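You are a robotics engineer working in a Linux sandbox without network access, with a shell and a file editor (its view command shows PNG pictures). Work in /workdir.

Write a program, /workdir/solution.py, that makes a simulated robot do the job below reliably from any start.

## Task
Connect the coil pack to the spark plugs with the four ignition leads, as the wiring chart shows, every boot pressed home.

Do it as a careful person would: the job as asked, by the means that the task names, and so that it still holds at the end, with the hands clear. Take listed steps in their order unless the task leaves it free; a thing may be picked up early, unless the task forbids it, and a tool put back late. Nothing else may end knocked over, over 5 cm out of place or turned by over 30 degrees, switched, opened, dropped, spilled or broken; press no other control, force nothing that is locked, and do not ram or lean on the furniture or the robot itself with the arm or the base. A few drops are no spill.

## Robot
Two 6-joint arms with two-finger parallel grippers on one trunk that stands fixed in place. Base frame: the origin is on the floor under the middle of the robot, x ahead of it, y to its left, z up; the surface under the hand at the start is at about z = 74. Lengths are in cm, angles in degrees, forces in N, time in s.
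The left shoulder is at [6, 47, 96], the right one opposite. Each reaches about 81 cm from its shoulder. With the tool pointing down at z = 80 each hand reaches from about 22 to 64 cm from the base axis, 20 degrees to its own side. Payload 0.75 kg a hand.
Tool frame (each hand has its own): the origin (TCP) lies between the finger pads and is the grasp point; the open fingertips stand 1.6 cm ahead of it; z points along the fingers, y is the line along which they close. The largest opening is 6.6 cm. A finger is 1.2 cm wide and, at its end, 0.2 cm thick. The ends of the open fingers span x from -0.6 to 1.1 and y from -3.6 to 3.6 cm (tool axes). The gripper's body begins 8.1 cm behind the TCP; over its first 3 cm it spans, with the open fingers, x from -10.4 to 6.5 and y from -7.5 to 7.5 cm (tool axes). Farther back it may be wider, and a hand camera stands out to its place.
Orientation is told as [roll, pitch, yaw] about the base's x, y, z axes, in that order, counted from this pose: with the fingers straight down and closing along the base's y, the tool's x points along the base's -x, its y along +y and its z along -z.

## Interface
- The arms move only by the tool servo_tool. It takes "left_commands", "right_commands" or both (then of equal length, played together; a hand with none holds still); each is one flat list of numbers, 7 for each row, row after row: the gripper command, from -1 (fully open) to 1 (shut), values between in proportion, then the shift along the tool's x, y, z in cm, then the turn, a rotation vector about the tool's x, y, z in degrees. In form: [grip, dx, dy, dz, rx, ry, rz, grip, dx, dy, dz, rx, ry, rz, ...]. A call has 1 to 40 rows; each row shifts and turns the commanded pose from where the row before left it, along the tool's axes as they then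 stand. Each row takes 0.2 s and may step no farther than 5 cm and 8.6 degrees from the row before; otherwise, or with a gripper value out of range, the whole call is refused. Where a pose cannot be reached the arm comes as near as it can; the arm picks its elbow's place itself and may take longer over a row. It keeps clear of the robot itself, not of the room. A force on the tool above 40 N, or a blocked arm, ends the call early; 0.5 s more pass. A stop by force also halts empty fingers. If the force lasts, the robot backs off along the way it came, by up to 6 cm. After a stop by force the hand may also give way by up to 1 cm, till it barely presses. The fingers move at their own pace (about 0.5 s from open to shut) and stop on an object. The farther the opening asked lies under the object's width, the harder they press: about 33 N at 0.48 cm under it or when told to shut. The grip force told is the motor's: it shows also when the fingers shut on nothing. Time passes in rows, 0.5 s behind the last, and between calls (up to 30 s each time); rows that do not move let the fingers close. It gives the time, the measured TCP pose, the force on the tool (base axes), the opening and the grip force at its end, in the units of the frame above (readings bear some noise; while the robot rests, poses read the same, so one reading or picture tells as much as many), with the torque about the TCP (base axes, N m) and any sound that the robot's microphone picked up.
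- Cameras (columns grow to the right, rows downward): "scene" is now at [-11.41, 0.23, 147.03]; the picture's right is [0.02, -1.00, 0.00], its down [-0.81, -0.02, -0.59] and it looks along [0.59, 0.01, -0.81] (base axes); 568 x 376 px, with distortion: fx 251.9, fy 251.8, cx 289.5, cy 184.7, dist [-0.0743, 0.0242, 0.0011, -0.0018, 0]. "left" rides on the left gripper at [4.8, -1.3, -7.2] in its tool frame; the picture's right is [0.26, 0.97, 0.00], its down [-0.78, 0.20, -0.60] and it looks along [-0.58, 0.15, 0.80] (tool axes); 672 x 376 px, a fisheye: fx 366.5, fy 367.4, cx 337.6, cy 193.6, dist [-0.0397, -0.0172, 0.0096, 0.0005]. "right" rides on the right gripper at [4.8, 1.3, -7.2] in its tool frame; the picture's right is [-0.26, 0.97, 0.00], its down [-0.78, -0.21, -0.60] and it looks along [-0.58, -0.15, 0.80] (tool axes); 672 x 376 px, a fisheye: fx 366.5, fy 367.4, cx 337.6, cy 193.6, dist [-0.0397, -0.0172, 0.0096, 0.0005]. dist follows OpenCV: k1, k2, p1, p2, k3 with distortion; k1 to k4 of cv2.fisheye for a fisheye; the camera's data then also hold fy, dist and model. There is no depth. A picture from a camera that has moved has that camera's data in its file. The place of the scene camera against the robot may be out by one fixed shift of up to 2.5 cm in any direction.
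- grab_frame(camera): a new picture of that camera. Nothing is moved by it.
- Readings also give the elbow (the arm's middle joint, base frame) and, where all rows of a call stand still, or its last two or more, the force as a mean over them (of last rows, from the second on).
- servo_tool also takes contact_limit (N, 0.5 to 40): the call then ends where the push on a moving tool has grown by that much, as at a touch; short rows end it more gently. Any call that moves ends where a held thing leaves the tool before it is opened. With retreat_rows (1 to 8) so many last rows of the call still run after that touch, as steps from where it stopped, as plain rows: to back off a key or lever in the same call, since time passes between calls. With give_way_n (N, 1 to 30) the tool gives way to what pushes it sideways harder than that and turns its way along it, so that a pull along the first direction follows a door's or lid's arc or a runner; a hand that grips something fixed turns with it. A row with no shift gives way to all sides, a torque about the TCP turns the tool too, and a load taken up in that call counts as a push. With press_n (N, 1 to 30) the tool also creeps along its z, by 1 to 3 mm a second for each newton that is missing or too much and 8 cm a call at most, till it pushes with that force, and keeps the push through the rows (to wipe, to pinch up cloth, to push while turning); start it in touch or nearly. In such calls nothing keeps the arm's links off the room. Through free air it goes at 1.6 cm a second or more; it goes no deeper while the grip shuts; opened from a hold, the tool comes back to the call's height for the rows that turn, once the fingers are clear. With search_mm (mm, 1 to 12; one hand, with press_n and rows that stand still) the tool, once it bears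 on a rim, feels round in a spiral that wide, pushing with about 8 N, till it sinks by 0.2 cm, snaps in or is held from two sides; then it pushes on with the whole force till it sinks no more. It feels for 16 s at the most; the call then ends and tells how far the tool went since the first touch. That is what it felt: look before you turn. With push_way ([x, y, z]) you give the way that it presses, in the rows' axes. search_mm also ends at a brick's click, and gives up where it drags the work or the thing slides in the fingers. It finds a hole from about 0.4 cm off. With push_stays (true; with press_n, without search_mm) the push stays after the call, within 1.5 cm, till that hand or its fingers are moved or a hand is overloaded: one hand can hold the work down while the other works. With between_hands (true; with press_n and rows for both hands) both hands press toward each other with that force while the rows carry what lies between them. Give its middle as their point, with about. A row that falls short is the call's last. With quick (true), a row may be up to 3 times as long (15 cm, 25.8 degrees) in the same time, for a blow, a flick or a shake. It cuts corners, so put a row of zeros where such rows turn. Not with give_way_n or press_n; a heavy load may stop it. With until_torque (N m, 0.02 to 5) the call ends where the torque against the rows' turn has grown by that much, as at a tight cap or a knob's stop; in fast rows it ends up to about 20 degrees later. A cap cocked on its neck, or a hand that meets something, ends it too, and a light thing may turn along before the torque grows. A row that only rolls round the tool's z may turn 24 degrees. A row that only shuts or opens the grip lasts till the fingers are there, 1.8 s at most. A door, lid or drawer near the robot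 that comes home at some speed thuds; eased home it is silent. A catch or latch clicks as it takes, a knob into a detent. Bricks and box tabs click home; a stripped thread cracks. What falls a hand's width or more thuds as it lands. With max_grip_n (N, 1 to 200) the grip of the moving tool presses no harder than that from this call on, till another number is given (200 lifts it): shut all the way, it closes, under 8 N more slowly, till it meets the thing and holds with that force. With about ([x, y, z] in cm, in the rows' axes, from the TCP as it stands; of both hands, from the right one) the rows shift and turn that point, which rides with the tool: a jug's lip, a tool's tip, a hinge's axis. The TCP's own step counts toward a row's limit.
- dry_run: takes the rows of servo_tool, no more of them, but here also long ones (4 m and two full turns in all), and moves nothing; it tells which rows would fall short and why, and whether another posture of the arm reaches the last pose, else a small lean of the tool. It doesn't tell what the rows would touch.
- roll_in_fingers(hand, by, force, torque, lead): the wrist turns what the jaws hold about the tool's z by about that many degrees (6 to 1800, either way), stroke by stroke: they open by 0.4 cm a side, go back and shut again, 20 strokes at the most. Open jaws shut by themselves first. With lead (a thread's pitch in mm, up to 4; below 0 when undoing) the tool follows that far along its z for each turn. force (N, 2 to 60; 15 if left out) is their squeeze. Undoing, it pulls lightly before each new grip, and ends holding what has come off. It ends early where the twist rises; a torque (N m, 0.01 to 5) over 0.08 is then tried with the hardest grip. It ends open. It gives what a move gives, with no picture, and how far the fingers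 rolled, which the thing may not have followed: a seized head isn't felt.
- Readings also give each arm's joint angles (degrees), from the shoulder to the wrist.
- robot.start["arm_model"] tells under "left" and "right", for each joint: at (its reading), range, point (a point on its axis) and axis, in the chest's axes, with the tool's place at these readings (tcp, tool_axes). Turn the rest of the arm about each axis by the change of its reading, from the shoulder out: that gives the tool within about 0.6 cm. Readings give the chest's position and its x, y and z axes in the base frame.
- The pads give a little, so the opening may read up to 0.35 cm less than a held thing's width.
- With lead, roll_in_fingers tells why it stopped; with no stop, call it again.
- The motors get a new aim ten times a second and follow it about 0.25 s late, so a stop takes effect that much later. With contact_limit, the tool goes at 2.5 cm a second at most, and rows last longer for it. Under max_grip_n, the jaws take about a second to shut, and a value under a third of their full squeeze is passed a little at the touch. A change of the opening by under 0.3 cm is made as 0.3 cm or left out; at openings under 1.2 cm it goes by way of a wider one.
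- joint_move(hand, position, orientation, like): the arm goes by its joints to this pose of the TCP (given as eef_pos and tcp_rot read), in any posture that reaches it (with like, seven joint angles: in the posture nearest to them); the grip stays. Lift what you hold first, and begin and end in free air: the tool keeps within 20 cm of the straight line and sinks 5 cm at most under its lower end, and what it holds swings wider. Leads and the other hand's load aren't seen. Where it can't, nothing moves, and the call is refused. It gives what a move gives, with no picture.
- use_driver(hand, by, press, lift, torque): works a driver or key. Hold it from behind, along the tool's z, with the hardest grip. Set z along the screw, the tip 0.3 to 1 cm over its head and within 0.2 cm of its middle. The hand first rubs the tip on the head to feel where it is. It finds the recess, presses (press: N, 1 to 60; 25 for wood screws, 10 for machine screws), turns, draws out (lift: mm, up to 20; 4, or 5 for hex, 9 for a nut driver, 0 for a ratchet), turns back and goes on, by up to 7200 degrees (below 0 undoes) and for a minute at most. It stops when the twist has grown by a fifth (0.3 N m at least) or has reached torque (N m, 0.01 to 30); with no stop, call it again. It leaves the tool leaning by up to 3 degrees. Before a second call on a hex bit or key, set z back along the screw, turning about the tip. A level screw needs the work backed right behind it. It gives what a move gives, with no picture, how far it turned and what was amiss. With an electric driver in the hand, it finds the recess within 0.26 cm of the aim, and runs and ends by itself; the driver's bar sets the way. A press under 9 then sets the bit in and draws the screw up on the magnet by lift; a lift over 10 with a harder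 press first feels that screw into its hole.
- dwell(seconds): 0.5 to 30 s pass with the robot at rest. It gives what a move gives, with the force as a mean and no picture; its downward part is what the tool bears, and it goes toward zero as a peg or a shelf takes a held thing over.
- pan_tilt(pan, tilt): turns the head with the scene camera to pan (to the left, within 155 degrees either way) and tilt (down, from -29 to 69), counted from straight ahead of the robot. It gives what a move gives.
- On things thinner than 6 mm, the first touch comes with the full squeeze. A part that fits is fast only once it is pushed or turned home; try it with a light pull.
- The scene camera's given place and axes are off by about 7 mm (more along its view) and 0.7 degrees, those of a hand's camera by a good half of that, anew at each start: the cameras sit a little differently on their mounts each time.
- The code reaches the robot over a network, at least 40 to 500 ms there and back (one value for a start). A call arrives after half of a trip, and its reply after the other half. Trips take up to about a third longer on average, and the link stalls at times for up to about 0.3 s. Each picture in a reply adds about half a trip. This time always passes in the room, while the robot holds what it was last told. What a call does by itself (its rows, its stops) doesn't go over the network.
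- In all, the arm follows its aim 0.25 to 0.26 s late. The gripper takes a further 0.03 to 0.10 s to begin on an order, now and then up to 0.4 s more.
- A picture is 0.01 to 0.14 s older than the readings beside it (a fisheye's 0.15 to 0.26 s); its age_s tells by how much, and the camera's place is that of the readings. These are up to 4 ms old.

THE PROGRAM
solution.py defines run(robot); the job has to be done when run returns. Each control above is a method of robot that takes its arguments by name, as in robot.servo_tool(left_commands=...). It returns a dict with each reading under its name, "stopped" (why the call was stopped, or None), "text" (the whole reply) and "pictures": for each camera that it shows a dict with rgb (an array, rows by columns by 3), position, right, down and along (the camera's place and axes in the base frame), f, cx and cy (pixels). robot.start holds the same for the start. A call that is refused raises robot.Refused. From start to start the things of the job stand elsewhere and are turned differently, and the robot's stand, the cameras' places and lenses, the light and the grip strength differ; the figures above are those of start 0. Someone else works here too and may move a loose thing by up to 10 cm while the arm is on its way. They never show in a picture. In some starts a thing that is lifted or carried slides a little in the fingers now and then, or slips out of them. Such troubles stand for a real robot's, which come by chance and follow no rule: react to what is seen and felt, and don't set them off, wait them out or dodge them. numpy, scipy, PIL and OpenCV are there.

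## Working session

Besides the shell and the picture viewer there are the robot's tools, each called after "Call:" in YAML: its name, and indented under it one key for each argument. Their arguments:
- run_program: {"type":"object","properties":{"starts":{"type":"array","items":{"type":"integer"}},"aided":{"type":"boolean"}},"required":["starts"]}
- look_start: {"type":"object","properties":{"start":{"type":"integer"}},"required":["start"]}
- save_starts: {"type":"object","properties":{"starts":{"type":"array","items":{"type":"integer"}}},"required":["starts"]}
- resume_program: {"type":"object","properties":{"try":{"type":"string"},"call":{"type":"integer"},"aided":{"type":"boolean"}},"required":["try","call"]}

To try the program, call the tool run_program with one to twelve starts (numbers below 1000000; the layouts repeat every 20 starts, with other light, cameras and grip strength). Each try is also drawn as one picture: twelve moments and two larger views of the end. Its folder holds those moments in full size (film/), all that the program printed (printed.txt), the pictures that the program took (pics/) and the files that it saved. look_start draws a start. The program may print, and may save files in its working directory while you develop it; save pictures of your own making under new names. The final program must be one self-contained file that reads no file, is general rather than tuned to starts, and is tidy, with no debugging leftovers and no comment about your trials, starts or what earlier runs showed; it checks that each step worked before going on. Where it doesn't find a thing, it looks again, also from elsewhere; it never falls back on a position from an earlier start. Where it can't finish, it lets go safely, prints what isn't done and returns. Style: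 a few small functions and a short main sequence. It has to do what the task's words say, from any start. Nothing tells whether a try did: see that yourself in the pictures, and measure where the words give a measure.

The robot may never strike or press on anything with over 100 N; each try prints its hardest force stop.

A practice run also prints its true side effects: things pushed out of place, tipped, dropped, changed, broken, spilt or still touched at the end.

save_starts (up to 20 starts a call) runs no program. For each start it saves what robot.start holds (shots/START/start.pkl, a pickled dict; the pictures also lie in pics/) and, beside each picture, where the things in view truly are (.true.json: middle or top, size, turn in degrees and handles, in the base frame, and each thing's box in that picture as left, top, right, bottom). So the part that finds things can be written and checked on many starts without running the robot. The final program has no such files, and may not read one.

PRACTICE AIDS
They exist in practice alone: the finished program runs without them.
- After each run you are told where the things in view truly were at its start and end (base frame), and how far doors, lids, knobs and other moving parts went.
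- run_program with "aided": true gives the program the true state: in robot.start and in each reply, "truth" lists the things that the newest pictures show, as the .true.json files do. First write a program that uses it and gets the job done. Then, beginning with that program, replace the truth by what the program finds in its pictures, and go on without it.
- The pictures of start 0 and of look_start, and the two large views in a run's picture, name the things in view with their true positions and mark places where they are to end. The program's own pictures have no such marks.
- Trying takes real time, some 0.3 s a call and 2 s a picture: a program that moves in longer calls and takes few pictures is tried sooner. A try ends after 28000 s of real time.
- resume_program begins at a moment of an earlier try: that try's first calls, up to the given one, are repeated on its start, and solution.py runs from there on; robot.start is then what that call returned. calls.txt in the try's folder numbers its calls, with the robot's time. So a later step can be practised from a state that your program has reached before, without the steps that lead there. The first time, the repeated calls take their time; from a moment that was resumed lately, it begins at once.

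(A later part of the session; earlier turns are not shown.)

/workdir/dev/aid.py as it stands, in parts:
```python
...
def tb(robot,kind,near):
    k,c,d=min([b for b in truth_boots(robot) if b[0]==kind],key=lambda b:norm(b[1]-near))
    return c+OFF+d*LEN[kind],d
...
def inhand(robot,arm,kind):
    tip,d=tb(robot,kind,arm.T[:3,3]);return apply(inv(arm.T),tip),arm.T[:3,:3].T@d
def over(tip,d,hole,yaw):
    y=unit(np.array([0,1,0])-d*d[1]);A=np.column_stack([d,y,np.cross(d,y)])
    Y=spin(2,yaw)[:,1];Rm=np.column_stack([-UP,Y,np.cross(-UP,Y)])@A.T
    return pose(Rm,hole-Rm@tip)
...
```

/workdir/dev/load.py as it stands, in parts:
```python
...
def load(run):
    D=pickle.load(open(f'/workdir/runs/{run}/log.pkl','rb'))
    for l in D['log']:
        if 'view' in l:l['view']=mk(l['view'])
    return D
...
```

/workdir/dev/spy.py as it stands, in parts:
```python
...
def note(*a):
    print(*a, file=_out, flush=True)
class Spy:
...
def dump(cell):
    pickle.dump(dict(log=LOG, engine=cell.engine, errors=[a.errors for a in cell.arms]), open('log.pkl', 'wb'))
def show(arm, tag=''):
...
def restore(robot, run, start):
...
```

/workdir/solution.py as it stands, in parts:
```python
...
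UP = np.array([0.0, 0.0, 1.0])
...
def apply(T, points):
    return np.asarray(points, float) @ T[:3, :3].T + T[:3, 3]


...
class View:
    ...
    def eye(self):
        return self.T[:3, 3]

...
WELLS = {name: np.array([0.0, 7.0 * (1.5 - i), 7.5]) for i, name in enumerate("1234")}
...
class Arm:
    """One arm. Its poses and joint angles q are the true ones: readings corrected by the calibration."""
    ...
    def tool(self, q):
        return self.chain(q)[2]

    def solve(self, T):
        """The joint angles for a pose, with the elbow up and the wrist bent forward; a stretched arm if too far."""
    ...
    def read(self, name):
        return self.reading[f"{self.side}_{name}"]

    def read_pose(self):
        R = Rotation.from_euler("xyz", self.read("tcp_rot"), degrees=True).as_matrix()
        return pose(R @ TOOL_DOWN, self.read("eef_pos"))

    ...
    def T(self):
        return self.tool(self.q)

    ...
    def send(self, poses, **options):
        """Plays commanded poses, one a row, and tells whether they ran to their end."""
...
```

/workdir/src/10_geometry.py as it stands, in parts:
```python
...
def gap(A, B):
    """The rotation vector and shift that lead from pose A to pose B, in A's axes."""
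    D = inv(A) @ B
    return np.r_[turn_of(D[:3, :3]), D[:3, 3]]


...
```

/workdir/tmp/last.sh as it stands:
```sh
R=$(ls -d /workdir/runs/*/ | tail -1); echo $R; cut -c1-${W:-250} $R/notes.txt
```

```bash
cd /workdir; cat dev/exp4.py; cat dev/exp5.py; ls runs/007_start0 runs/007_start0/film; cat runs/007_start0/notes.txt | cut -c1-400; tail -30 runs/007_start0/calls.txt
```

```text
LEN={'black':3.0,'grey':1.5};GRIP={'black':6.05,'grey':2.8}
def tb(robot,kind,near):
    k,c,d=min([b for b in truth_boots(robot) if b[0]==kind],key=lambda b:norm(b[1]-near))
    return c+d*LEN[kind],d
def pick(cell,arm,kind,near,alpha=35):
    robot=cell.robot
    tip,d=tb(robot,kind,near);G=tip-d*GRIP[kind];n=unit(-UP+d*d[2]);a=np.radians(alpha)
    z=np.cos(a)*n+np.sin(a)*d;x=np.cos(a)*d-np.sin(a)*n;Rm=np.column_stack([x,np.cross(z,x),z])
    T=pose(Rm,G-Rm@[.35,0,.3]);low=apply(T,finger_points(3))[:,2].min();T=shifted(T,-z*max(0,TABLE+.1-low)/-z[2])
    note('grip in tool',apply(inv(T),G),'q',arm.solve(T),arm.ease(arm.solve(T)))
    arm.opening=4.2 if kind=='black' else 3.4
    cell.travel(arm,arm.solve(shifted(T,5*UP)));keep('above',cell.look(arm),T=arm.T,truth=truth_boots(robot));show(arm,'above')
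    arm.line(shifted(T,1.0*UP),step=1.5);show(arm,'near');note(arm.settle(np.zeros(3),T[:3,3],.1));show(arm,'settled')
    arm.fingers(0);show(arm,'shut');keep('shut',cell.look(arm),T=arm.T,truth=truth_boots(robot))
    arm.line(shifted(T,13*UP));show(arm,'lifted');keep('lifted',cell.look(arm),T=arm.T,truth=truth_boots(robot))
    return G
def inhand(robot,arm,kind):
    tip,d=tb(robot,kind,arm.T[:3,3]);return apply(inv(arm.T),tip),arm.T[:3,:3].T@d
def over(tip,d,hole,yaw):
    y=unit(np.array([0,1,0])-d*d[1]);A=np.column_stack([d,y,np.cross(d,y)])
    Y=spin(2,yaw)[:,1];Rm=np.column_stack([-UP,Y,np.cross(-UP,Y)])@A.T
    return pose(Rm,hole-Rm@tip)
def insert(cell,arm,kind,hole,yaw,depth):
    robot=cell.robot;o=cell.other(arm)
    tip,d=inhand(robot,arm,kind);note('inhand',tip,d)
    cell.travel(arm,arm.solve(over(tip,d,hole+3*UP,yaw)));show(arm,'hover')
    keep('watch',cell.look_at(o,hole+2*UP,-55*o.sign,30,28),T=arm.T,truth=truth_boots(robot),kind=kind)
    tip,d=inhand(robot,arm,kind);note('inhand',tip,d)
    arm.line(over(tip,d,hole+1.2*UP,yaw),step=.7);note(arm.settle(tip,hole+.5*UP));show(arm,'over')
    keep('own',cell.look(arm),T=arm.T,truth=truth_boots(robot),kind=kind);keep('watch',cell.look(o),T=arm.T,truth=truth_boots(robot),kind=kind)
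    note('tip',tb(robot,kind,hole)[0]-hole,apply(arm.T,tip)-hole)
    way=(arm.aim[:3,:3].T@-UP).tolist()
    arm.send([arm.aim]*10,press_n=12,push_way=way,search_mm=4);show(arm,'search')
    note('tip',tb(robot,kind,hole)[0]-hole,apply(arm.T,tip)-hole)
    arm.send([arm.aim]*15,press_n=28,push_way=way);show(arm,'press')
    note('tip',tb(robot,kind,hole)[0]-hole,apply(arm.T,tip)-hole)
    keep('own',cell.look(arm),T=arm.T,truth=truth_boots(robot),kind=kind);keep('watch',cell.look(o),T=arm.T,truth=truth_boots(robot),kind=kind)
    arm.aim=arm.read_pose()
    arm.fingers(3.6 if kind=='black' else 2.6);show(arm,'open')
    arm.send([arm.aim@pose(np.eye(3),[0,0,-k]) for k in(1,2,4,6,8)]);show(arm,'back')
    note('tip',tb(robot,kind,hole)[0]-hole,tb(robot,kind,hole)[1])
    keep('own',cell.look(arm),T=arm.T,truth=truth_boots(robot),kind=kind);keep('watch',cell.look(o),T=arm.T,truth=truth_boots(robot),kind=kind)
    arm.line(shifted(arm.T,8*UP))
    cell.travel(o,cell.rest(o));cell.travel(arm,cell.rest(arm));resync(arm)
    robot.grab_frame(camera='scene')
def resync(arm):
    q=arm.solve(arm.aim)
    show(arm,'before sync')
    arm.reading=arm.robot.joint_move(hand=arm.side,position=arm.aim[:3,3].tolist(),orientation=Rotation.from_matrix(arm.aim[:3,:3]@TOOL_DOWN).as_euler('xyz',degrees=True).tolist(),like=np.insert(q,2,0).tolist())
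    show(arm,'after sync')
def run(robot):
    robot=Spy(robot);cell=Cell(robot)
    try:
        set_up(cell);L,R=cell.arms
        robot.grab_frame(camera='scene')
        pick(cell,R,'black',[29,-23,75])
        insert(cell,R,'black',apply(cell.engine,WELLS['4']),30,4.7)
        note(truth_boots(robot))
    except Exception: note(traceback.format_exc())
    dump(cell)
def run(robot):
    robot=Spy(robot);cell=restore(robot,'007_start0',0);L,R=cell.arms
    hole=apply(cell.engine,WELLS['4'])
    def st(tag):
        t,d=tb(robot,'black',hole);note(tag,'tip',t-hole,'d',d,'tcp',R.T[:3,3],'aim-read',gap(R.read_pose(),R.aim)[:3],R.aim[:3,3]-R.read_pose()[:3,3],'F',R.read('contact_force'),R.read('wrist_torque'),'w',R.read('width'))
    try:
        R.send([R.aim]);st('start')
        for i in range(8):
            ok=R.send([shifted(R.aim,-.4*UP)]+[shifted(R.aim,-.4*UP)]*2);st('down')
            if not ok:break
        robot.grab_frame(camera='left')
        R.aim=R.aim if not ok else R.aim
        for i in range(14):
            ok=R.send([shifted(R.aim,.4*UP)]*3);st('up')
            if not ok or tb(robot,'black',hole)[0][2]>hole[2]:break
        robot.grab_frame(camera='left')
    except Exception: note(traceback.format_exc())
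runs/007_start0:
calls.txt
film
film.png
log.pkl
notes.txt
pics
printed.txt
solution.py

runs/007_start0/film:
00_0s.png
01_6s.png
02_29s.png
03_40s.png
04_52s.png
05_65s.png
06_82s.png
07_89s.png
08_100s.png
09_116s.png
10_141s.png
11_148s.png
grip in tool [ 0.35 -0.    0.73] q [36.01 45.34 88.54 11.51 79.67 14.52] 17.66024471662586
above right #52 t=95 T [ 33.31 -22.67  80.82] q [36. 39. 89. 11. 85. 15.] lag [-0.2   0.2  -0.12] F [-6.0, -5.8, 1.8] w 4.22 0.0
near right #53 t=96 T [ 33.3  -22.64  76.98] q [36. 43. 89. 11. 81. 15.] lag [-0.19  0.17 -0.28] F [-5.4, -3.8, 4.2] w 4.22 0.1
0.096475183024605
settled right #56 t=98 T [ 33.11 -22.37  75.71] q [36. 46. 88. 12. 81. 15.] lag [ 0.1  -0.19  0.38] F [7.2, 6.4, -5.0] w 4.22 0.0
shut right #57 t=99 T [ 33.06 -22.42  75.68] q [36. 46. 88. 11. 81. 15.] lag [ 0.14 -0.14  0.41] F [5.8, 4.2, -0.1] w 1.6 32.9
lifted right #60 t=102 T [ 32.91 -22.51  87.78] q [36. 32. 87. 11. 95. 18.] lag [0.2  0.04 0.91] F [0.4, 0.6, -5.6] w 1.6 32.9
inhand [ 5.2  -0.11  4.22] [ 0.81 -0.02  0.58]
hover right #63 t=109 T [ 42.75 -10.65  90.19] q [  51.   18.  116. -106.   17.  119.] lag [0.31 0.16 1.  ] F [1.0, 3.8, -4.0] w 1.6 32.7
inhand [4.92 0.06 3.59] [ 0.81 -0.    0.59]
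0.037922385506354205
over right #72 t=119 T [ 43.45 -10.33  88.06] q [  51.   21.  115. -116.   18.  130.] lag [ 0.22 -0.41  0.42] F [5.2, 7.6, -3.0] w 2.45 32.8
tip [-0.25 -0.29  0.3 ] [-0.04 -0.02  0.47]
   call 77 servo_tool {'press_n': 12, 'push_way': [0.8216213636226252, 0.019598860923516037, 0.5696966030172528], 'search_mm': 4} {'stopped': 'stopped in row 10 (right hand): it sank and bears again, or is held from two sides; the commanded pose is now the measured one', 'the right tool went since the first touch': [-0.2, 0.01, -1.15], 'stopped in row 10 (right hand)': 'it sank and bears again, or
search right #77 t=127 T [ 43.4  -10.35  86.99] q [  51.   23.  117. -131.   23.  146.] lag [0. 0. 0.] F [-3.1, -2.5, 1.8] w 2.45 33.0
tip [-0.4  -0.22 -0.69] [ 0.19  0.17 -0.6 ]
   call 78 servo_tool {'press_n': 28, 'push_way': [0.8216213636226252, 0.019598860923516037, 0.5696966030172528]} {'stopped': 'stopped in row 7 (right hand): the force on the tool passed its limit at 40 N (the readings are from after the stop); the commanded pose is now the measured one', 'stops so far': '1, the hardest at 40 N', 'stopped in row 7 (right hand)': 'the force on the tool passed its l
press right #78 t=129 T [ 43.61 -10.27  86.75] q [  51.   25.  118. -136.   26.  151.] lag [0. 0. 0.] F [-5.8, -4.1, 2.3] w 2.41 32.9
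tip [-0.44 -0.26 -0.69] [ 0.59  0.41 -0.81]
   call 79 servo_tool {} {'stops so far': '1, the hardest at 40 N'}
   call 81 servo_tool {} {'stops so far': '1, the hardest at 40 N'}
   call 83 servo_tool {} {'stops so far': '1, the hardest at 40 N'}
open right #83 t=132 T [ 43.58 -10.3   86.75] q [  51.   25.  118. -136.   26.  151.] lag [0.02 0.01 0.01] F [2.3, 3.0, -2.2] w 3.64 0.0
   call 84 servo_tool {} {'stops so far': '1, the hardest at 40 N'}
back right #84 t=133 T [ 37.73 -13.71  90.51] q [  56.   11.  131. -128.   28.  146.] lag [-0.25  0.05  0.14] F [4.5, 5.6, -5.5] w 3.64 0.0
tip [-0.39 -0.23 -0.69] [-0.06 -0.04 -1.  ]
   call 85 servo_tool {} {'stops so far': '1, the hardest at 40 N'}
   call 87 servo_tool {} {'stops so far': '1, the hardest at 40 N'}
   call 89 servo_tool {} {'stops so far': '1, the hardest at 40 N'}
   call 90 servo_tool {} {'stops so far': '1, the hardest at 40 N'}
   call 91 servo_tool {} {'stops so far': '1, the hardest at 40 N'}
before sync right #91 t=147 T [ 28.68 -40.16 103.59] q [ 17. -23. 117.   0.  86.  -3.] lag [0.32 0.16 0.41] F [-0.4, 1.2, -4.2] w 3.64 0.1
   call 92 joint_move {'hand': 'right', 'position': [28.510029445496485, -40.33233511456401, 104.08609736537781], 'orientation': [-0.37127050972327125, 1.8869774665947026, 20.051973808349633], 'like': [16.957600264983718, -22.121831686819256, 0.0, 115.9249186218635, -0.4728425706847832, 88.06117606439025, -3.07680144986195]} {'stops so far': '1, the hardest at 40 N'}
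after sync right #92 t=148 T [ 28.68 -40.15 103.48] q [ 17. -22. 117.   0.  86.  -3.] lag [0.32 0.15 0.51] F [-4.9, -1.8, -3.7] w 3.64 0.0
[('black', array([32.2, 41.9, 75.3]), array([-0.91,  0.41, -0.  ])), ('grey', array([31.6, 36.1, 74.9]), array([-0.92,  0.37, -0.09])), ('black', array([29.6, 31.4, 75.3]), array([-1.  , -0.05, -0.  ])), ('grey', array([31.4, 26.8, 74.8]), array([-1.  , -0.03, -0.  ])), ('black', array([ 43.2, -10.4,  83.8]), array([-0.06, -0.04, -1.  ])), ('grey', array([ 47.2, -12.8,  83.5]), array([-0.14, -0.1 
64 113.2 s servo_tool
65 114.0 s servo_tool
66 114.0 s grab_frame
67 115.5 s servo_tool
68 116.3 s servo_tool
69 117.0 s servo_tool
70 117.8 s servo_tool
71 118.6 s servo_tool
72 119.4 s servo_tool
73 120.1 s servo_tool
74 120.2 s grab_frame
75 121.0 s servo_tool
76 121.1 s grab_frame
77 126.6 s servo_tool
78 128.6 s servo_tool
79 129.3 s servo_tool
80 129.4 s grab_frame
81 130.2 s servo_tool
82 130.3 s grab_frame
83 131.6 s servo_tool
84 133.2 s servo_tool
85 133.9 s servo_tool
86 134.0 s grab_frame
87 134.8 s servo_tool
88 134.9 s grab_frame
89 136.8 s servo_tool
90 141.4 s servo_tool
91 147.4 s servo_tool
92 148.2 s joint_move
93 148.3 s grab_frame
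```

View /workdir/start0/pics/000_scene.png

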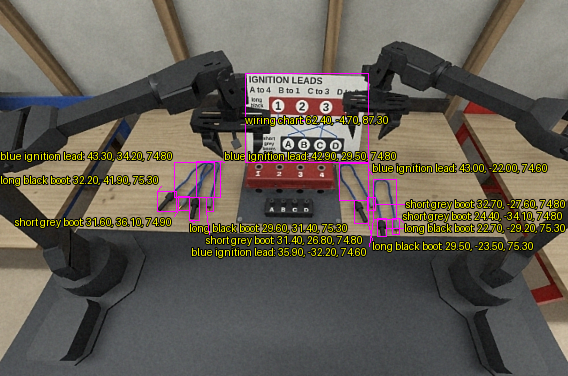

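View /workdir/runs/007_start0/film.png

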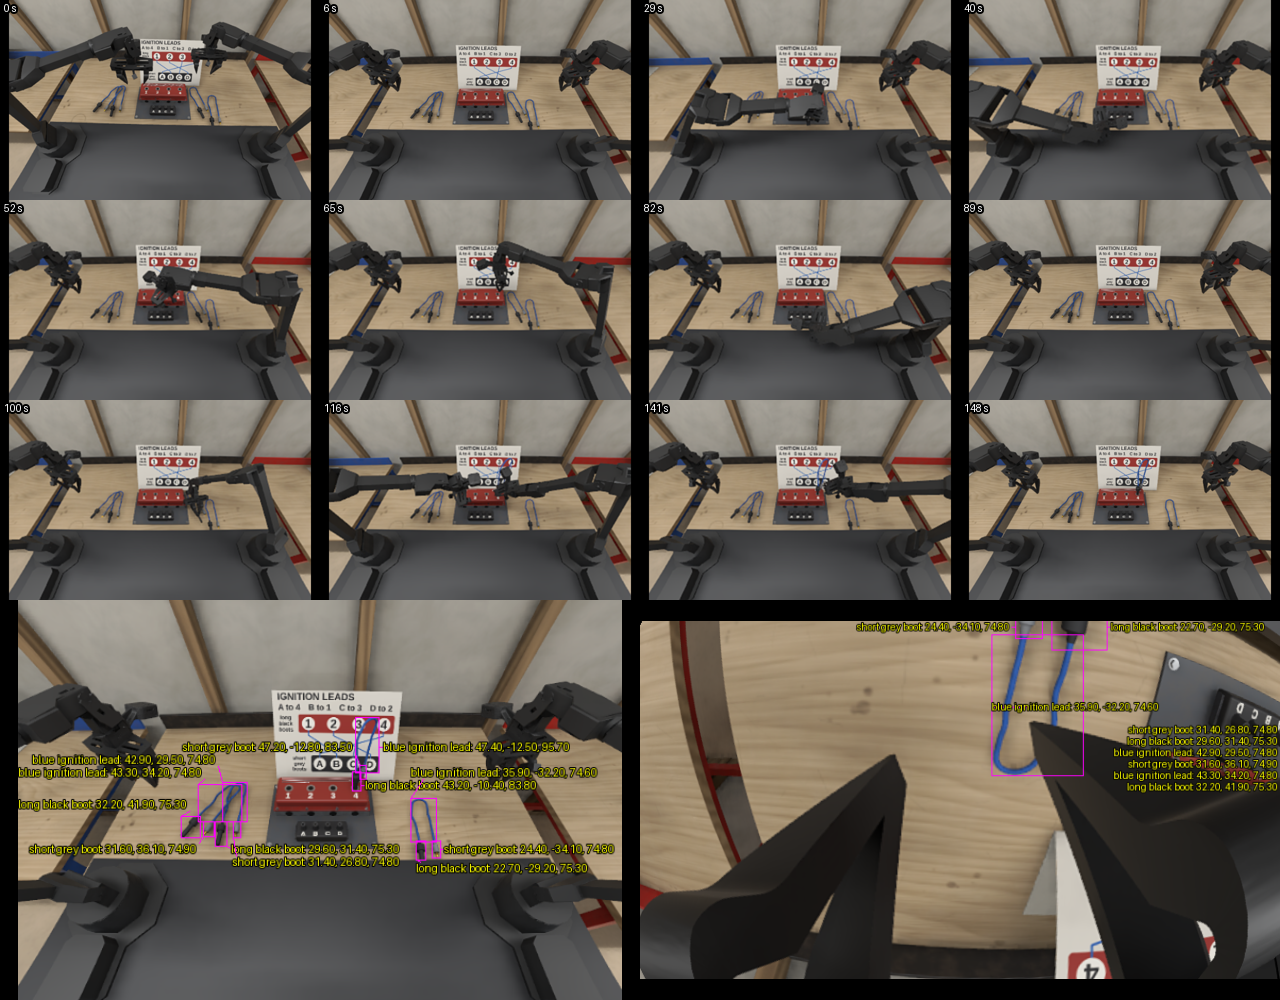

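```bash
cd /workdir; ls runs/007_start0/pics | tail -30; cat runs/008_start0/notes.txt | cut -c1-300; cat runs/007_start0/printed.txt | tail -30; cat tmp/mont.py tmp/crop.py
```

```text
052_right.json
052_right.png
056_right.json
056_right.png
060_right.json
060_right.png
063_scene.json
063_scene.png
067_right.json
067_right.png
075_right.json
075_right.png
078_right.json
078_right.png
083_left.json
083_left.png
092_right.json
092_right.png
094_left.json
094_left.png
099_right.json
099_right.png
101_left.json
101_left.png
106_right.json
106_right.png
108_left.json
108_left.png
114_scene.json
114_scene.png
start tip [-0.03 -0.02 -1.19] d [-0.06 -0.04 -1.  ] tcp [ 43.39 -10.37  86.96] aim-read [0.09 0.   0.05] [0.01 0.01 0.01] F [-3.7, -2.2, 1.4] [0.13, -0.22, 0.07] w 2.45
down tip [-0.03 -0.02 -1.19] d [-0.06 -0.04 -1.  ] tcp [ 43.39 -10.36  86.95] aim-read [0.26 0.1  0.15] [ 0.01 -0.01 -0.38] F [-6.8, -6.5, 8.3] [-0.31, 0.35, 0.2] w 2.45
down tip [-0.08 -0.06 -1.19] d [-0.07 -0.05 -1.  ] tcp [ 43.41 -10.32  86.91] aim-read [0.21 0.51 0.3 ] [-0.01 -0.05 -0.75] F [-10.9, -10.1, 13.1] [-0.3, 0.32, 0.38] w 2.45
down tip [-0.07 -0.07 -1.19] d [-0.07 -0.05 -1.  ] tcp [ 43.46 -10.31  86.88] aim-read [0.17 1.   0.08] [-0.05 -0.07 -1.12] F [-13.4, -12.6, 15.2] [-0.28, 0.13, 0.14] w 2.45
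down tip [-0.07 -0.07 -1.29] d [-0.07 -0.05 -1.  ] tcp [ 43.48 -10.31  86.85] aim-read [ 0.1   1.5  -0.03] [-0.06 -0.08 -1.5 ] F [-18.3, -15.2, 19.4] [-0.4, 0.12, 0.06] w 2.45
down tip [-0.07 -0.07 -1.29] d [-0.07 -0.05 -1.  ] tcp [ 43.54 -10.29  86.78] aim-read [ 0.08  1.9  -0.33] [-0.11 -0.11 -1.84] F [-19.3, -17.4, 22.1] [-0.38, 0.23, -0.06] w 2.45
down tip [-0.02 -0.03 -1.29] d [-0.06 -0.04 -1.  ] tcp [ 43.6  -10.29  86.71] aim-read [ 0.04  2.19 -0.53] [-0.17 -0.12 -2.17] F [-20.1, -18.6, 25.0] [-0.41, 0.27, -0.07] w 2.41
   call 8 servo_tool {} {'stopped': 'stopped in row 3 (right hand): the force on the tool passed its limit at 41 N (the readings are from after the stop); the commanded pose is now the measured one'}
down tip [-0.02 -0.03 -1.39] d [-0.06 -0.04 -1.  ] tcp [ 43.6  -10.29  86.62] aim-read [0. 0. 0.] [0. 0. 0.] F [-6.6, -4.9, 3.2] [-0.04, 0.01, -0.04] w 2.41
up tip [-0.02 -0.03 -1.39] d [-0.06 -0.04 -1.  ] tcp [ 43.56 -10.32  86.63] aim-read [ 0.  -0.2 -0. ] [0.03 0.03 0.4 ] F [0.2, 1.0, -4.5] [0.19, -0.2, -0.08] w 2.41
up tip [-0.07  0.   -1.4 ] d [-0.04 -0.03 -1.  ] tcp [ 43.48 -10.31  86.62] aim-read [-0.06 -0.6   0.24] [0.11 0.03 0.81] F [2.1, 1.8, -8.2] [0.2, -0.21, -0.06] w 2.41
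up tip [-0.07 -0.1  -1.  ] d [-0.04 -0.03 -1.  ] tcp [ 43.45 -10.35  86.96] aim-read [-0.05 -0.7   0.19] [0.13 0.08 0.88] F [2.2, 3.2, -6.6] [0.12, -0.1, -0.08] w 2.41
up tip [-0.02  0.04 -0.6 ] d [-0.03 -0.02 -1.  ] tcp [ 43.43 -10.35  87.41] aim-read [-0.05 -0.7   0.19] [0.15 0.09 0.83] F [1.8, 2.6, -7.7] [0.11, -0.08, -0.07] w 2.41
up tip [-0.02 -0.06 -0.5 ] d [-0.03 -0.02 -1.  ] tcp [ 43.42 -10.41  87.53] aim-read [-0.17 -1.1   0.24] [0.15 0.16 1.12] F [0.7, 1.4, -7.2] [0.1, -0.07, -0.06] w 2.41
up tip [-0.02 -0.06  0.1 ] d [-0.03 -0.02 -1.  ] tcp [ 43.43 -10.41  88.1 ] aim-read [-0.25 -1.    0.2 ] [0.14 0.18 0.95] F [1.6, 1.0, -7.4] [0.08, -0.07, -0.06] w 2.41
import sys,cv2,numpy as np,os
out=sys.argv[1]; cols=int(sys.argv[2]); sc=float(sys.argv[3]); fs=sys.argv[4:]
ims=[]
for f in fs:
    im=cv2.imread(f)
    if 'left' in os.path.basename(f) or 'right' in os.path.basename(f):
        if os.environ.get('FLIP'): im=im[::-1,::-1].copy()
    g=float(os.environ.get('GAMMA',1))
    if g!=1: im=(255*(im/255.)**g).astype(np.uint8)
    im=cv2.resize(im,None,fx=sc,fy=sc,interpolation=cv2.INTER_CUBIC if sc>1 else cv2.INTER_AREA)
    cv2.putText(im,os.path.basename(f)[:-4],(5,18),0,0.55,(0,255,255),1,cv2.LINE_AA)
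    ims.append(im)
H=max(i.shape[0] for i in ims);W=max(i.shape[1] for i in ims)
ims=[cv2.copyMakeBorder(i,0,H-i.shape[0],0,W-i.shape[1],0) for i in ims]
while len(ims)%cols: ims.append(np.zeros_like(ims[0]))
cv2.imwrite(out,np.vstack([np.hstack(ims[i:i+cols]) for i in range(0,len(ims),cols)]))
import sys,cv2,numpy as np,os
# out scale gamma file x0 y0 x1 y1 [file x0 y0 x1 y1 ...]
out=sys.argv[1];sc=float(sys.argv[2]);g=float(sys.argv[3]);a=sys.argv[4:]
ims=[]
for i in range(0,len(a),5):
    im=cv2.imread(a[i]);x0,y0,x1,y1=map(int,a[i+1:i+5])
    im=(255*(im[y0:y1,x0:x1]/255.)**g).astype(np.uint8)
    ims.append(cv2.resize(im,None,fx=sc,fy=sc,interpolation=cv2.INTER_CUBIC))
if os.environ.get('V'):
    W=max(i.shape[1] for i in ims); cv2.imwrite(out,np.vstack([cv2.copyMakeBorder(i,0,4,0,W-i.shape[1],0) for i in ims]))
else:
    H=max(i.shape[0] for i in ims); cv2.imwrite(out,np.hstack([cv2.copyMakeBorder(i,0,H-i.shape[0],0,4,0) for i in ims]))
```

```bash
cd /workdir; FLIP=1 GAMMA=0.7 python3 tmp/mont.py tmp/a.png 2 1.3 runs/007_start0/pics/094_left.png runs/007_start0/pics/101_left.png runs/007_start0/pics/108_left.png runs/007_start0/pics/106_right.png
```

```text
(no output)
```

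View /workdir/tmp/a.png

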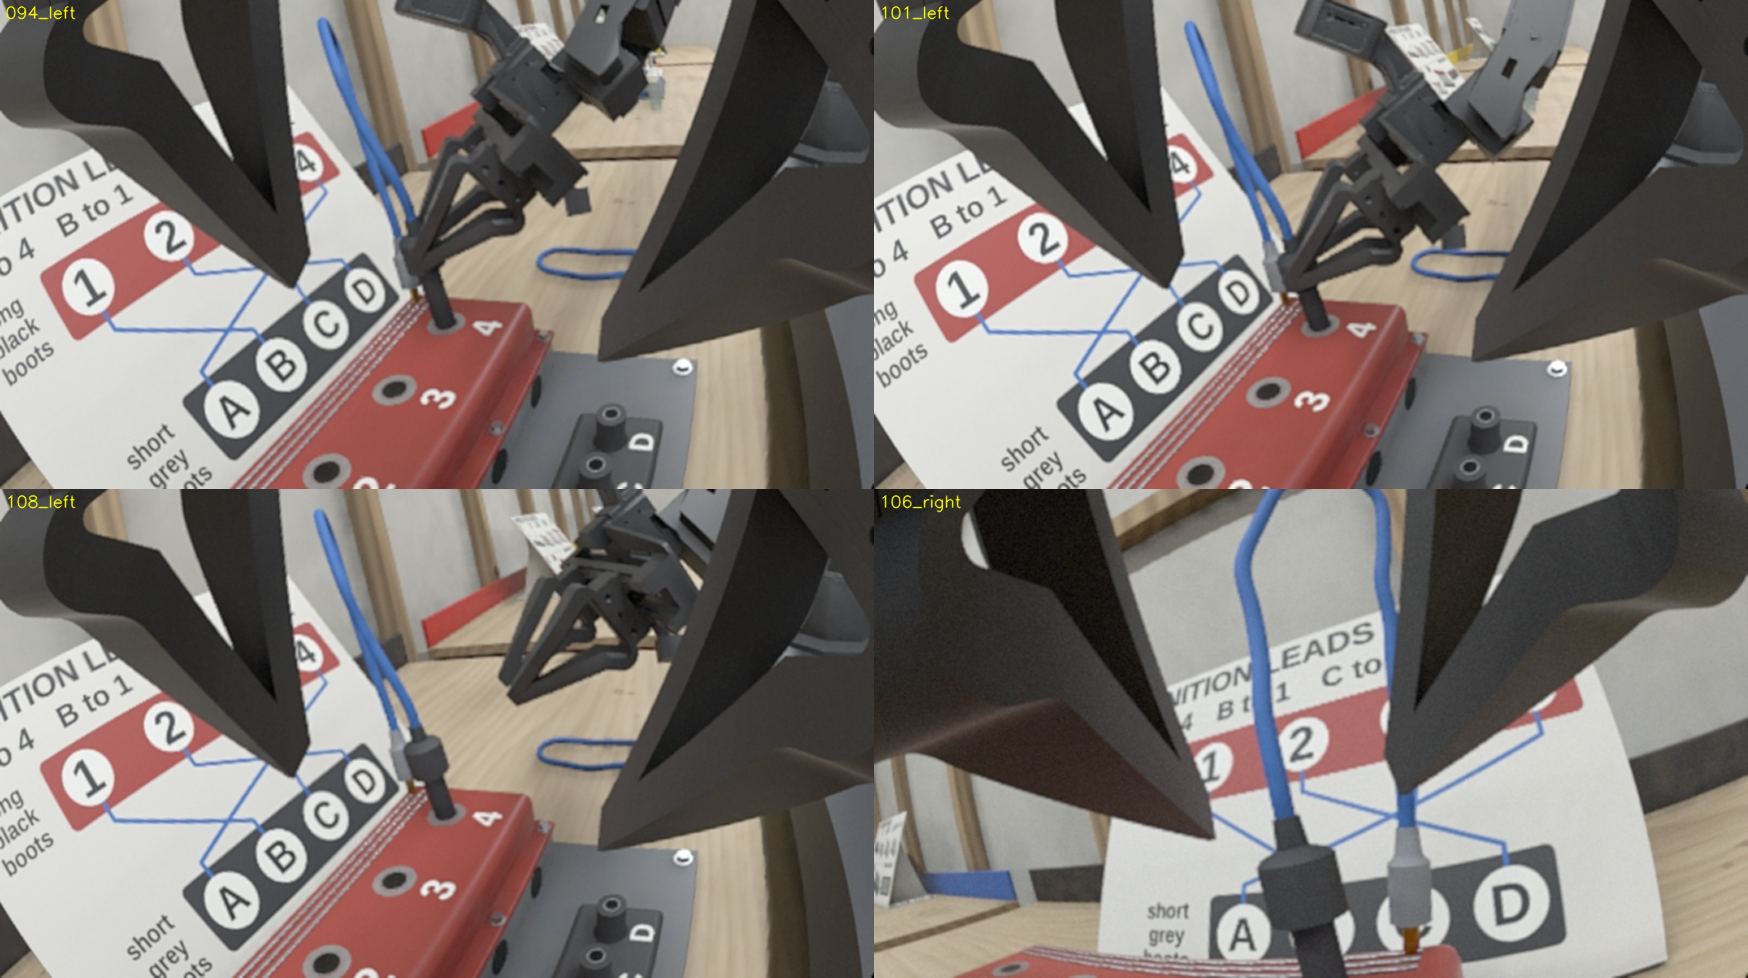

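```bash
cd /workdir; cat >> dev/spy.py <<'EOF'

SENT = []
_send = Arm.send
def _logged(self, poses, **options):
    ok = _send(self, poses, **options)
    SENT.append(dict(side=self.side, n=self.robot.n, ok=ok, aim=self.solve(self.aim), read=self.solve(self.read_pose()), F=self.read('contact_force'), M=self.read('wrist_torque'), options=options, w=self.read('width')))
    return ok
Arm.send = _logged
EOF
sed -i 's/pickle.dump(dict(log=LOG, engine/pickle.dump(dict(log=LOG, sent=SENT, engine/' dev/spy.py
cat > dev/exp6.py <<'EOF'
def run(robot):
    robot=Spy(robot);cell=restore(robot,'007_start0',0);L,R=cell.arms
    hole=apply(cell.engine,WELLS['4'])
    def st(tag):
        t,d=tb(robot,'black',hole);note(tag,'tip',t-hole,'d',d,'tcp',R.T[:3,3],'dq',R.solve(R.aim)-R.solve(R.read_pose()),'F',R.read('contact_force'),R.read('wrist_torque'),'w',R.read('width'))
    try:
        R.send([R.aim]);st('start')
        q0=R.solve(R.aim)
        for j,a in enumerate([1,.6,.6,2,2,2]):
            for s in (1,-1):
                R.send([R.tool(q0+s*a*np.eye(6)[j])]*3);st('j%d'%j)
        R.send([R.tool(q0)]*3);st('back')
    except Exception: note(traceback.format_exc())
    dump(cell)
EOF
cat src/[1-4]*.py dev/spy.py dev/aid.py dev/exp6.py > solution.py
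```

```text
(no output)
```

Call:
resume_program:
  try: "007_start0"
  call: 77
  aided: true

```text
start 0: the program ran to its end; ended at 143 s after 14 calls; force stops 0; side effects: ht plug is still touched; picture: runs/009_start0/film.png
truly, at the start (base frame, cm): blue ignition lead middle [43.3, 34.2, 74.8]; long black boot middle [32.2, 41.9, 75.3], turned -114.0 degrees; short grey boot middle [31.6, 36.1, 74.9], turned -112.0 degrees; blue ignition lead middle [42.9, 29.5, 74.8]; long black boot middle [29.6, 31.4, 75.3], turned -87.0 degrees; short grey boot middle [31.4, 26.8, 74.8], turned -88.0 degrees; blue ignition lead middle [43.0, -22.0, 74.6]; long black boot middle [29.5, -23.5, 75.3], turned -74.0 degrees; short grey boot middle [32.7, -27.6, 74.8], turned -74.0 degrees; blue ignition lead middle [35.9, -32.2, 74.6]; long black boot middle [22.7, -29.2, 75.3], turned -93.0 degrees; short grey boot middle [24.4, -34.1, 74.8], turned -93.0 degrees; wiring chart middle [62.4, -4.7, 87.3], turned -92.0 degrees
truly, at the end (base frame, cm): blue ignition lead middle [43.3, 34.2, 74.8]; long black boot middle [32.2, 41.9, 75.3], turned -114.0 degrees; short grey boot middle [31.6, 36.1, 74.9], turned -112.0 degrees; blue ignition lead middle [42.9, 29.5, 74.8]; long black boot middle [29.6, 31.4, 75.3], turned -87.0 degrees; short grey boot middle [31.4, 26.8, 74.8], turned -88.0 degrees; blue ignition lead middle [47.1, -12.5, 95.8]; long black boot middle [43.1, -10.4, 83.8], turned -57.0 degrees; short grey boot middle [47.1, -12.8, 83.5], turned -56.0 degrees; blue ignition lead middle [35.9, -32.2, 74.6]; long black boot middle [22.7, -29.2, 75.3], turned -93.0 degrees; short grey boot middle [24.4, -34.1, 74.8], turned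 -93.0 degrees; wiring chart middle [62.4, -4.7, 87.3], turned -92.0 degrees
```

```bash
cd /workdir; sh tmp/last.sh; cat > tmp/k.py <<'EOF'
exec(open('/workdir/dev/load.py').read())
class Rb: pass
rb=Rb();rb.start=pickle.load(open('shots/0/start.pkl','rb'))
A=Arm(rb,'right')
D=load('009_start0')
def jac(A,q):
    T=A.tool(q);J=[]
    for d in np.eye(6):
        g=gap(T,A.tool(q+.01*d));J.append(np.r_[T[:3,:3]@g[3:]/100/np.radians(.01),T[:3,:3]@g[:3]/.01])
    return np.array(J).T
X=[];Y=[]
for s in D['sent']:
    J=jac(A,s['read']);tau=-J.T@np.r_[s['F'],s['M']]
    X.append(np.radians(s['aim']-s['read']));Y.append(tau)
    print(np.degrees(X[-1]),tau)
X=np.array(X);Y=np.array(Y)
for j in range(6):
    c=np.polyfit(X[:,j],Y[:,j],1);print(j,c,np.std(np.polyval(c,X[:,j])-Y[:,j]))
EOF
python3 tmp/k.py
```

```text
/workdir/runs/009_start0/
start tip [-0.03 -0.02 -1.19] d [-0.06 -0.04 -1.  ] tcp [ 43.39 -10.37  86.96] dq [ 0.04  0.02 -0.06  0.31  0.04 -0.22] F [-3.7, -2.2, 1.4] [0.13, -0.22, 0.07] w 2.45
j0 tip [-0.03 -0.02 -1.19] d [-0.06 -0.04 -1.  ] tcp [ 43.38 -10.36  86.96] dq [ 1.    0.01 -0.05  0.18  0.   -0.02] F [-1.9, -5.2, 3.8] [-0.13, 0.08, 0.14] w 2.45
j0 tip [-0.03 -0.02 -1.19] d [-0.06 -0.04 -1.  ] tcp [ 43.38 -10.35  86.95] dq [-0.97 -0.   -0.05  0.4   0.04 -0.1 ] F [-4.5, 0.7, 1.5] [0.12, -0.13, 0.07] w 2.45
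j1 tip [-0.03 -0.02 -1.19] d [-0.06 -0.04 -1.  ] tcp [ 43.37 -10.37  86.94] dq [-0.09  0.59  0.08 -0.91  0.05  0.81] F [-6.8, -6.6, 4.5] [0.18, -0.09, 0.15] w 2.45
j1 tip [-0.03 -0.02 -1.19] d [-0.06 -0.04 -1.  ] tcp [ 43.35 -10.37  86.93] dq [ 0.   -0.58 -0.01 -0.2   0.19  0.39] F [1.3, 1.7, -3.7] [0.04, -0.1, 0.14] w 2.45
j2 tip [-0.03 -0.02 -1.19] d [-0.06 -0.04 -1.  ] tcp [ 43.34 -10.39  86.94] dq [ 0.03  0.05  0.41  0.55 -0.   -0.32] F [2.6, 5.1, -1.2] [0.07, -0.17, 0.02] w 2.45
j2 tip [-0.03 -0.02 -1.19] d [-0.06 -0.04 -1.  ] tcp [ 43.35 -10.39  86.94] dq [ 0.05  0.06 -0.66  0.01  0.25  0.02] F [-3.4, -2.1, 0.8] [-0.14, -0.01, -0.09] w 2.45
j3 tip [-0.03 -0.12 -1.19] d [-0.06 -0.04 -1.  ] tcp [ 43.34 -10.44  86.94] dq [-0.08  0.07 -0.07  1.07 -0.02 -0.04] F [-1.2, 0.0, -0.5] [-0.14, -0.48, 0.15] w 2.45
j3 tip [-0.12 -0.03 -1.29] d [-0.06 -0.04 -1.  ] tcp [ 43.28 -10.34  86.91] dq [ 0.14  0.05 -0.33  0.01  0.19 -0.21] F [-2.2, -1.8, 2.6] [-0.3, 0.28, 0.02] w 2.45
j4 tip [-0.07  0.01 -1.1 ] d [-0.04 -0.03 -1.  ] tcp [ 43.28 -10.39  87.03] dq [-0.47 -0.   -0.27 -0.85  0.83  0.47] F [-5.7, -5.4, -0.2] [0.08, 0.37, 0.11] w 2.45
j4 tip [-0.02 -0.03 -1.29] d [-0.06 -0.04 -1.  ] tcp [ 43.4  -10.43  86.92] dq [ 0.6   0.28  0.    1.22 -0.38 -0.6 ] F [1.2, 0.7, 0.4] [0.03, -0.39, -0.01] w 2.45
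j5 tip [-0.03 -0.12 -1.29] d [-0.06 -0.04 -1.  ] tcp [ 43.39 -10.51  86.9 ] dq [ 0.37  0.19 -0.21  0.82  0.68  0.23] F [-1.2, -1.5, 2.6] [-0.29, -0.02, 0.23] w 2.45
j5 tip [-0.12 -0.03 -1.19] d [-0.06 -0.04 -1.  ] tcp [ 43.26 -10.31  86.98] dq [ 0.04  0.2  -0.08  0.23  0.62 -0.46] F [-1.9, -3.1, 0.4] [0.04, 0.23, 0.04] w 2.45
back tip [-0.07  0.01 -1.2 ] d [-0.04 -0.03 -1.  ] tcp [ 43.29 -10.38  86.95] dq [ 0.03  0.17 -0.07 -0.3   0.5   0.75] F [-0.7, -0.8, 1.8] [-0.16, 0.1, 0.22] w 2.45
[ 0.04  0.02 -0.06  0.31  0.04 -0.22] [-0.59  0.63 -0.63  0.05 -0.02  0.03]
[ 1.    0.01 -0.05  0.18  0.   -0.02] [ 1.14  1.39 -0.59 -0.08 -0.42  0.14]
[-0.97 -0.   -0.05  0.4   0.04 -0.1 ] [-1.98  0.76 -0.08  0.24  0.31  0.  ]
[-0.09  0.59  0.08 -0.91  0.05  0.81] [-0.14  1.74 -1.4  -0.13 -0.15 -0.02]
[ 0.   -0.58 -0.01 -0.2   0.19  0.39] [-0.31 -1.66 -0.47  0.1   0.42  0.09]
[ 0.03  0.05  0.41  0.55 -0.   -0.32] [-1.    0.01  1.63  0.36 -0.04  0.03]
[ 0.05  0.06 -0.66  0.01  0.25  0.02] [-0.36 -0.01 -1.1  -0.09  0.19  0.06]
[-0.08  0.07 -0.07  1.07 -0.02 -0.04] [-0.59 -0.13 -0.23  0.4  -0.1   0.38]
[ 0.14  0.05 -0.33  0.01  0.19 -0.21] [-0.15  0.71 -0.44 -0.    0.13  0.11]
[-0.47 -0.   -0.27 -0.85  0.83  0.47] [-0.15 -0.93 -2.85 -0.48  0.81 -0.15]
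[ 0.6   0.28  0.    1.22 -0.38 -0.6 ] [ 0.18  0.59  0.85  0.22 -0.53  0.14]
[ 0.37  0.19 -0.21  0.82  0.68  0.23] [-0.1   0.98  0.05  0.31 -0.15  0.34]
[ 0.04  0.2  -0.08  0.23  0.62 -0.46] [ 0.43 -0.21 -1.19 -0.28  0.24 -0.1 ]
[ 0.03  0.17 -0.07 -0.3   0.5   0.75] [-0.17  0.66  0.08  0.21  0.01  0.19]
0 [72.6  -0.33] 0.3936129131215585
1 [151.46   0.12] 0.5892470422583009
2 [138.04  -0.22] 0.8536533931633474
3 [16.38  0.01] 0.17314929534052542
4 [37.2  -0.09] 0.25509820296068875
5 [0.41 0.09] 0.14381975573300118
```

```bash
cd /workdir; cat >> dev/aid.py <<'EOF'
KQ=np.array([60,230,200,13,37,10.])
DEAD=np.array([[-.25,.25],[-.75,.15],[-.25,.35],[-.45,.45],[-.45,.45],[-.45,.45]])
def jac(A,q,point):
    T=A.tool(q);p=apply(T,point)
    return np.array([(apply(A.tool(q+.01*d),point)-p)/100/np.radians(.01) for d in np.eye(6)]).T
def steer(arm,T,point,f,rows=2,**kw):
    q=arm.q;need=arm.solve(T)-q;read=arm.solve(arm.read_pose())
    lead=DEAD.mean(1)+(DEAD[:,1]-DEAD[:,0])/2*np.clip(need/.15,-1,1)
    load=np.degrees(jac(arm,q,point).T@(-f*UP)/KQ)
    return arm.send([arm.tool(read+need+lead+load)]*rows,**kw)
EOF
cat > dev/exp6.py <<'EOF'
def run(robot):
    robot=Spy(robot);cell=restore(robot,'007_start0',0);L,R=cell.arms
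    hole=apply(cell.engine,WELLS['4'])
    def st(tag):
        t,d=tb(robot,'black',hole);g=tb(robot,'grey',hole);note(tag,'tip',t-hole,'d',d,'grey',g[0]-hole,g[1],'dq',R.solve(R.aim)-R.solve(R.read_pose()),'F',R.read('contact_force'),R.read('wrist_torque'),'w',R.read('width'),*inhand(robot,R,'black'))
        return (t-hole)[2]
    try:
        R.send([R.aim]);z=st('start');f=0
        for i in range(30):
            tip,d=inhand(robot,R,'black')
            ok=steer(R,over(tip,d,hole+(z-(.3 if i>1 else 0))*UP,30),tip,f)
            z1=st('f=%.0f'%f)
            if not ok:break
            if i>1: f=f+3 if z-z1<.12 else max(0,f-3) if z-z1>.35 else f
            z=z1
            if f>34:break
        robot.grab_frame(camera='left')
        for i in range(10):
            tip,d=inhand(robot,R,'black')
            ok=steer(R,over(tip,d,hole+(z+.2)*UP,30),tip,-3*i)
            z1=st('f=%.0f'%(-3*i))
            if not ok or z1-z>.3:break
        robot.grab_frame(camera='left')
    except Exception: note(traceback.format_exc())
    dump(cell)
EOF
cat src/[1-4]*.py dev/spy.py dev/aid.py dev/exp6.py > solution.py
```

```text
(no output)
```

Call:
resume_program:
  try: "007_start0"
  call: 77
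  aided: true

```text
start 0: the program ran to its end; ended at 157 s after 33 calls; force stops 1, the hardest at 52 N; side effects: ht plug is still touched; picture: runs/010_start0/film.png
truly, at the start (base frame, cm): blue ignition lead middle [43.3, 34.2, 74.8]; long black boot middle [32.2, 41.9, 75.3], turned -114.0 degrees; short grey boot middle [31.6, 36.1, 74.9], turned -112.0 degrees; blue ignition lead middle [42.9, 29.5, 74.8]; long black boot middle [29.6, 31.4, 75.3], turned -87.0 degrees; short grey boot middle [31.4, 26.8, 74.8], turned -88.0 degrees; blue ignition lead middle [43.0, -22.0, 74.6]; long black boot middle [29.5, -23.5, 75.3], turned -74.0 degrees; short grey boot middle [32.7, -27.6, 74.8], turned -74.0 degrees; blue ignition lead middle [35.9, -32.2, 74.6]; long black boot middle [22.7, -29.2, 75.3], turned -93.0 degrees; short grey boot middle [24.4, -34.1, 74.8], turned -93.0 degrees; wiring chart middle [62.4, -4.7, 87.3], turned -92.0 degrees
truly, at the end (base frame, cm): blue ignition lead middle [43.3, 34.2, 74.8]; long black boot middle [32.2, 41.9, 75.3], turned -114.0 degrees; short grey boot middle [31.6, 36.1, 74.9], turned -112.0 degrees; blue ignition lead middle [42.9, 29.5, 74.8]; long black boot middle [29.6, 31.4, 75.3], turned -87.0 degrees; short grey boot middle [31.4, 26.8, 74.8], turned -88.0 degrees; blue ignition lead middle [44.9, -11.6, 94.7]; long black boot middle [43.0, -10.5, 81.1], turned -48.0 degrees; short grey boot middle [46.8, -12.7, 83.5], turned -56.0 degrees; blue ignition lead middle [35.9, -32.2, 74.6]; long black boot middle [22.7, -29.2, 75.3], turned -93.0 degrees; short grey boot middle [24.4, -34.1, 74.8], turned -93.0 degrees; wiring chart middle [62.4, -4.7, 87.3], turned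 -92.0 degrees
```

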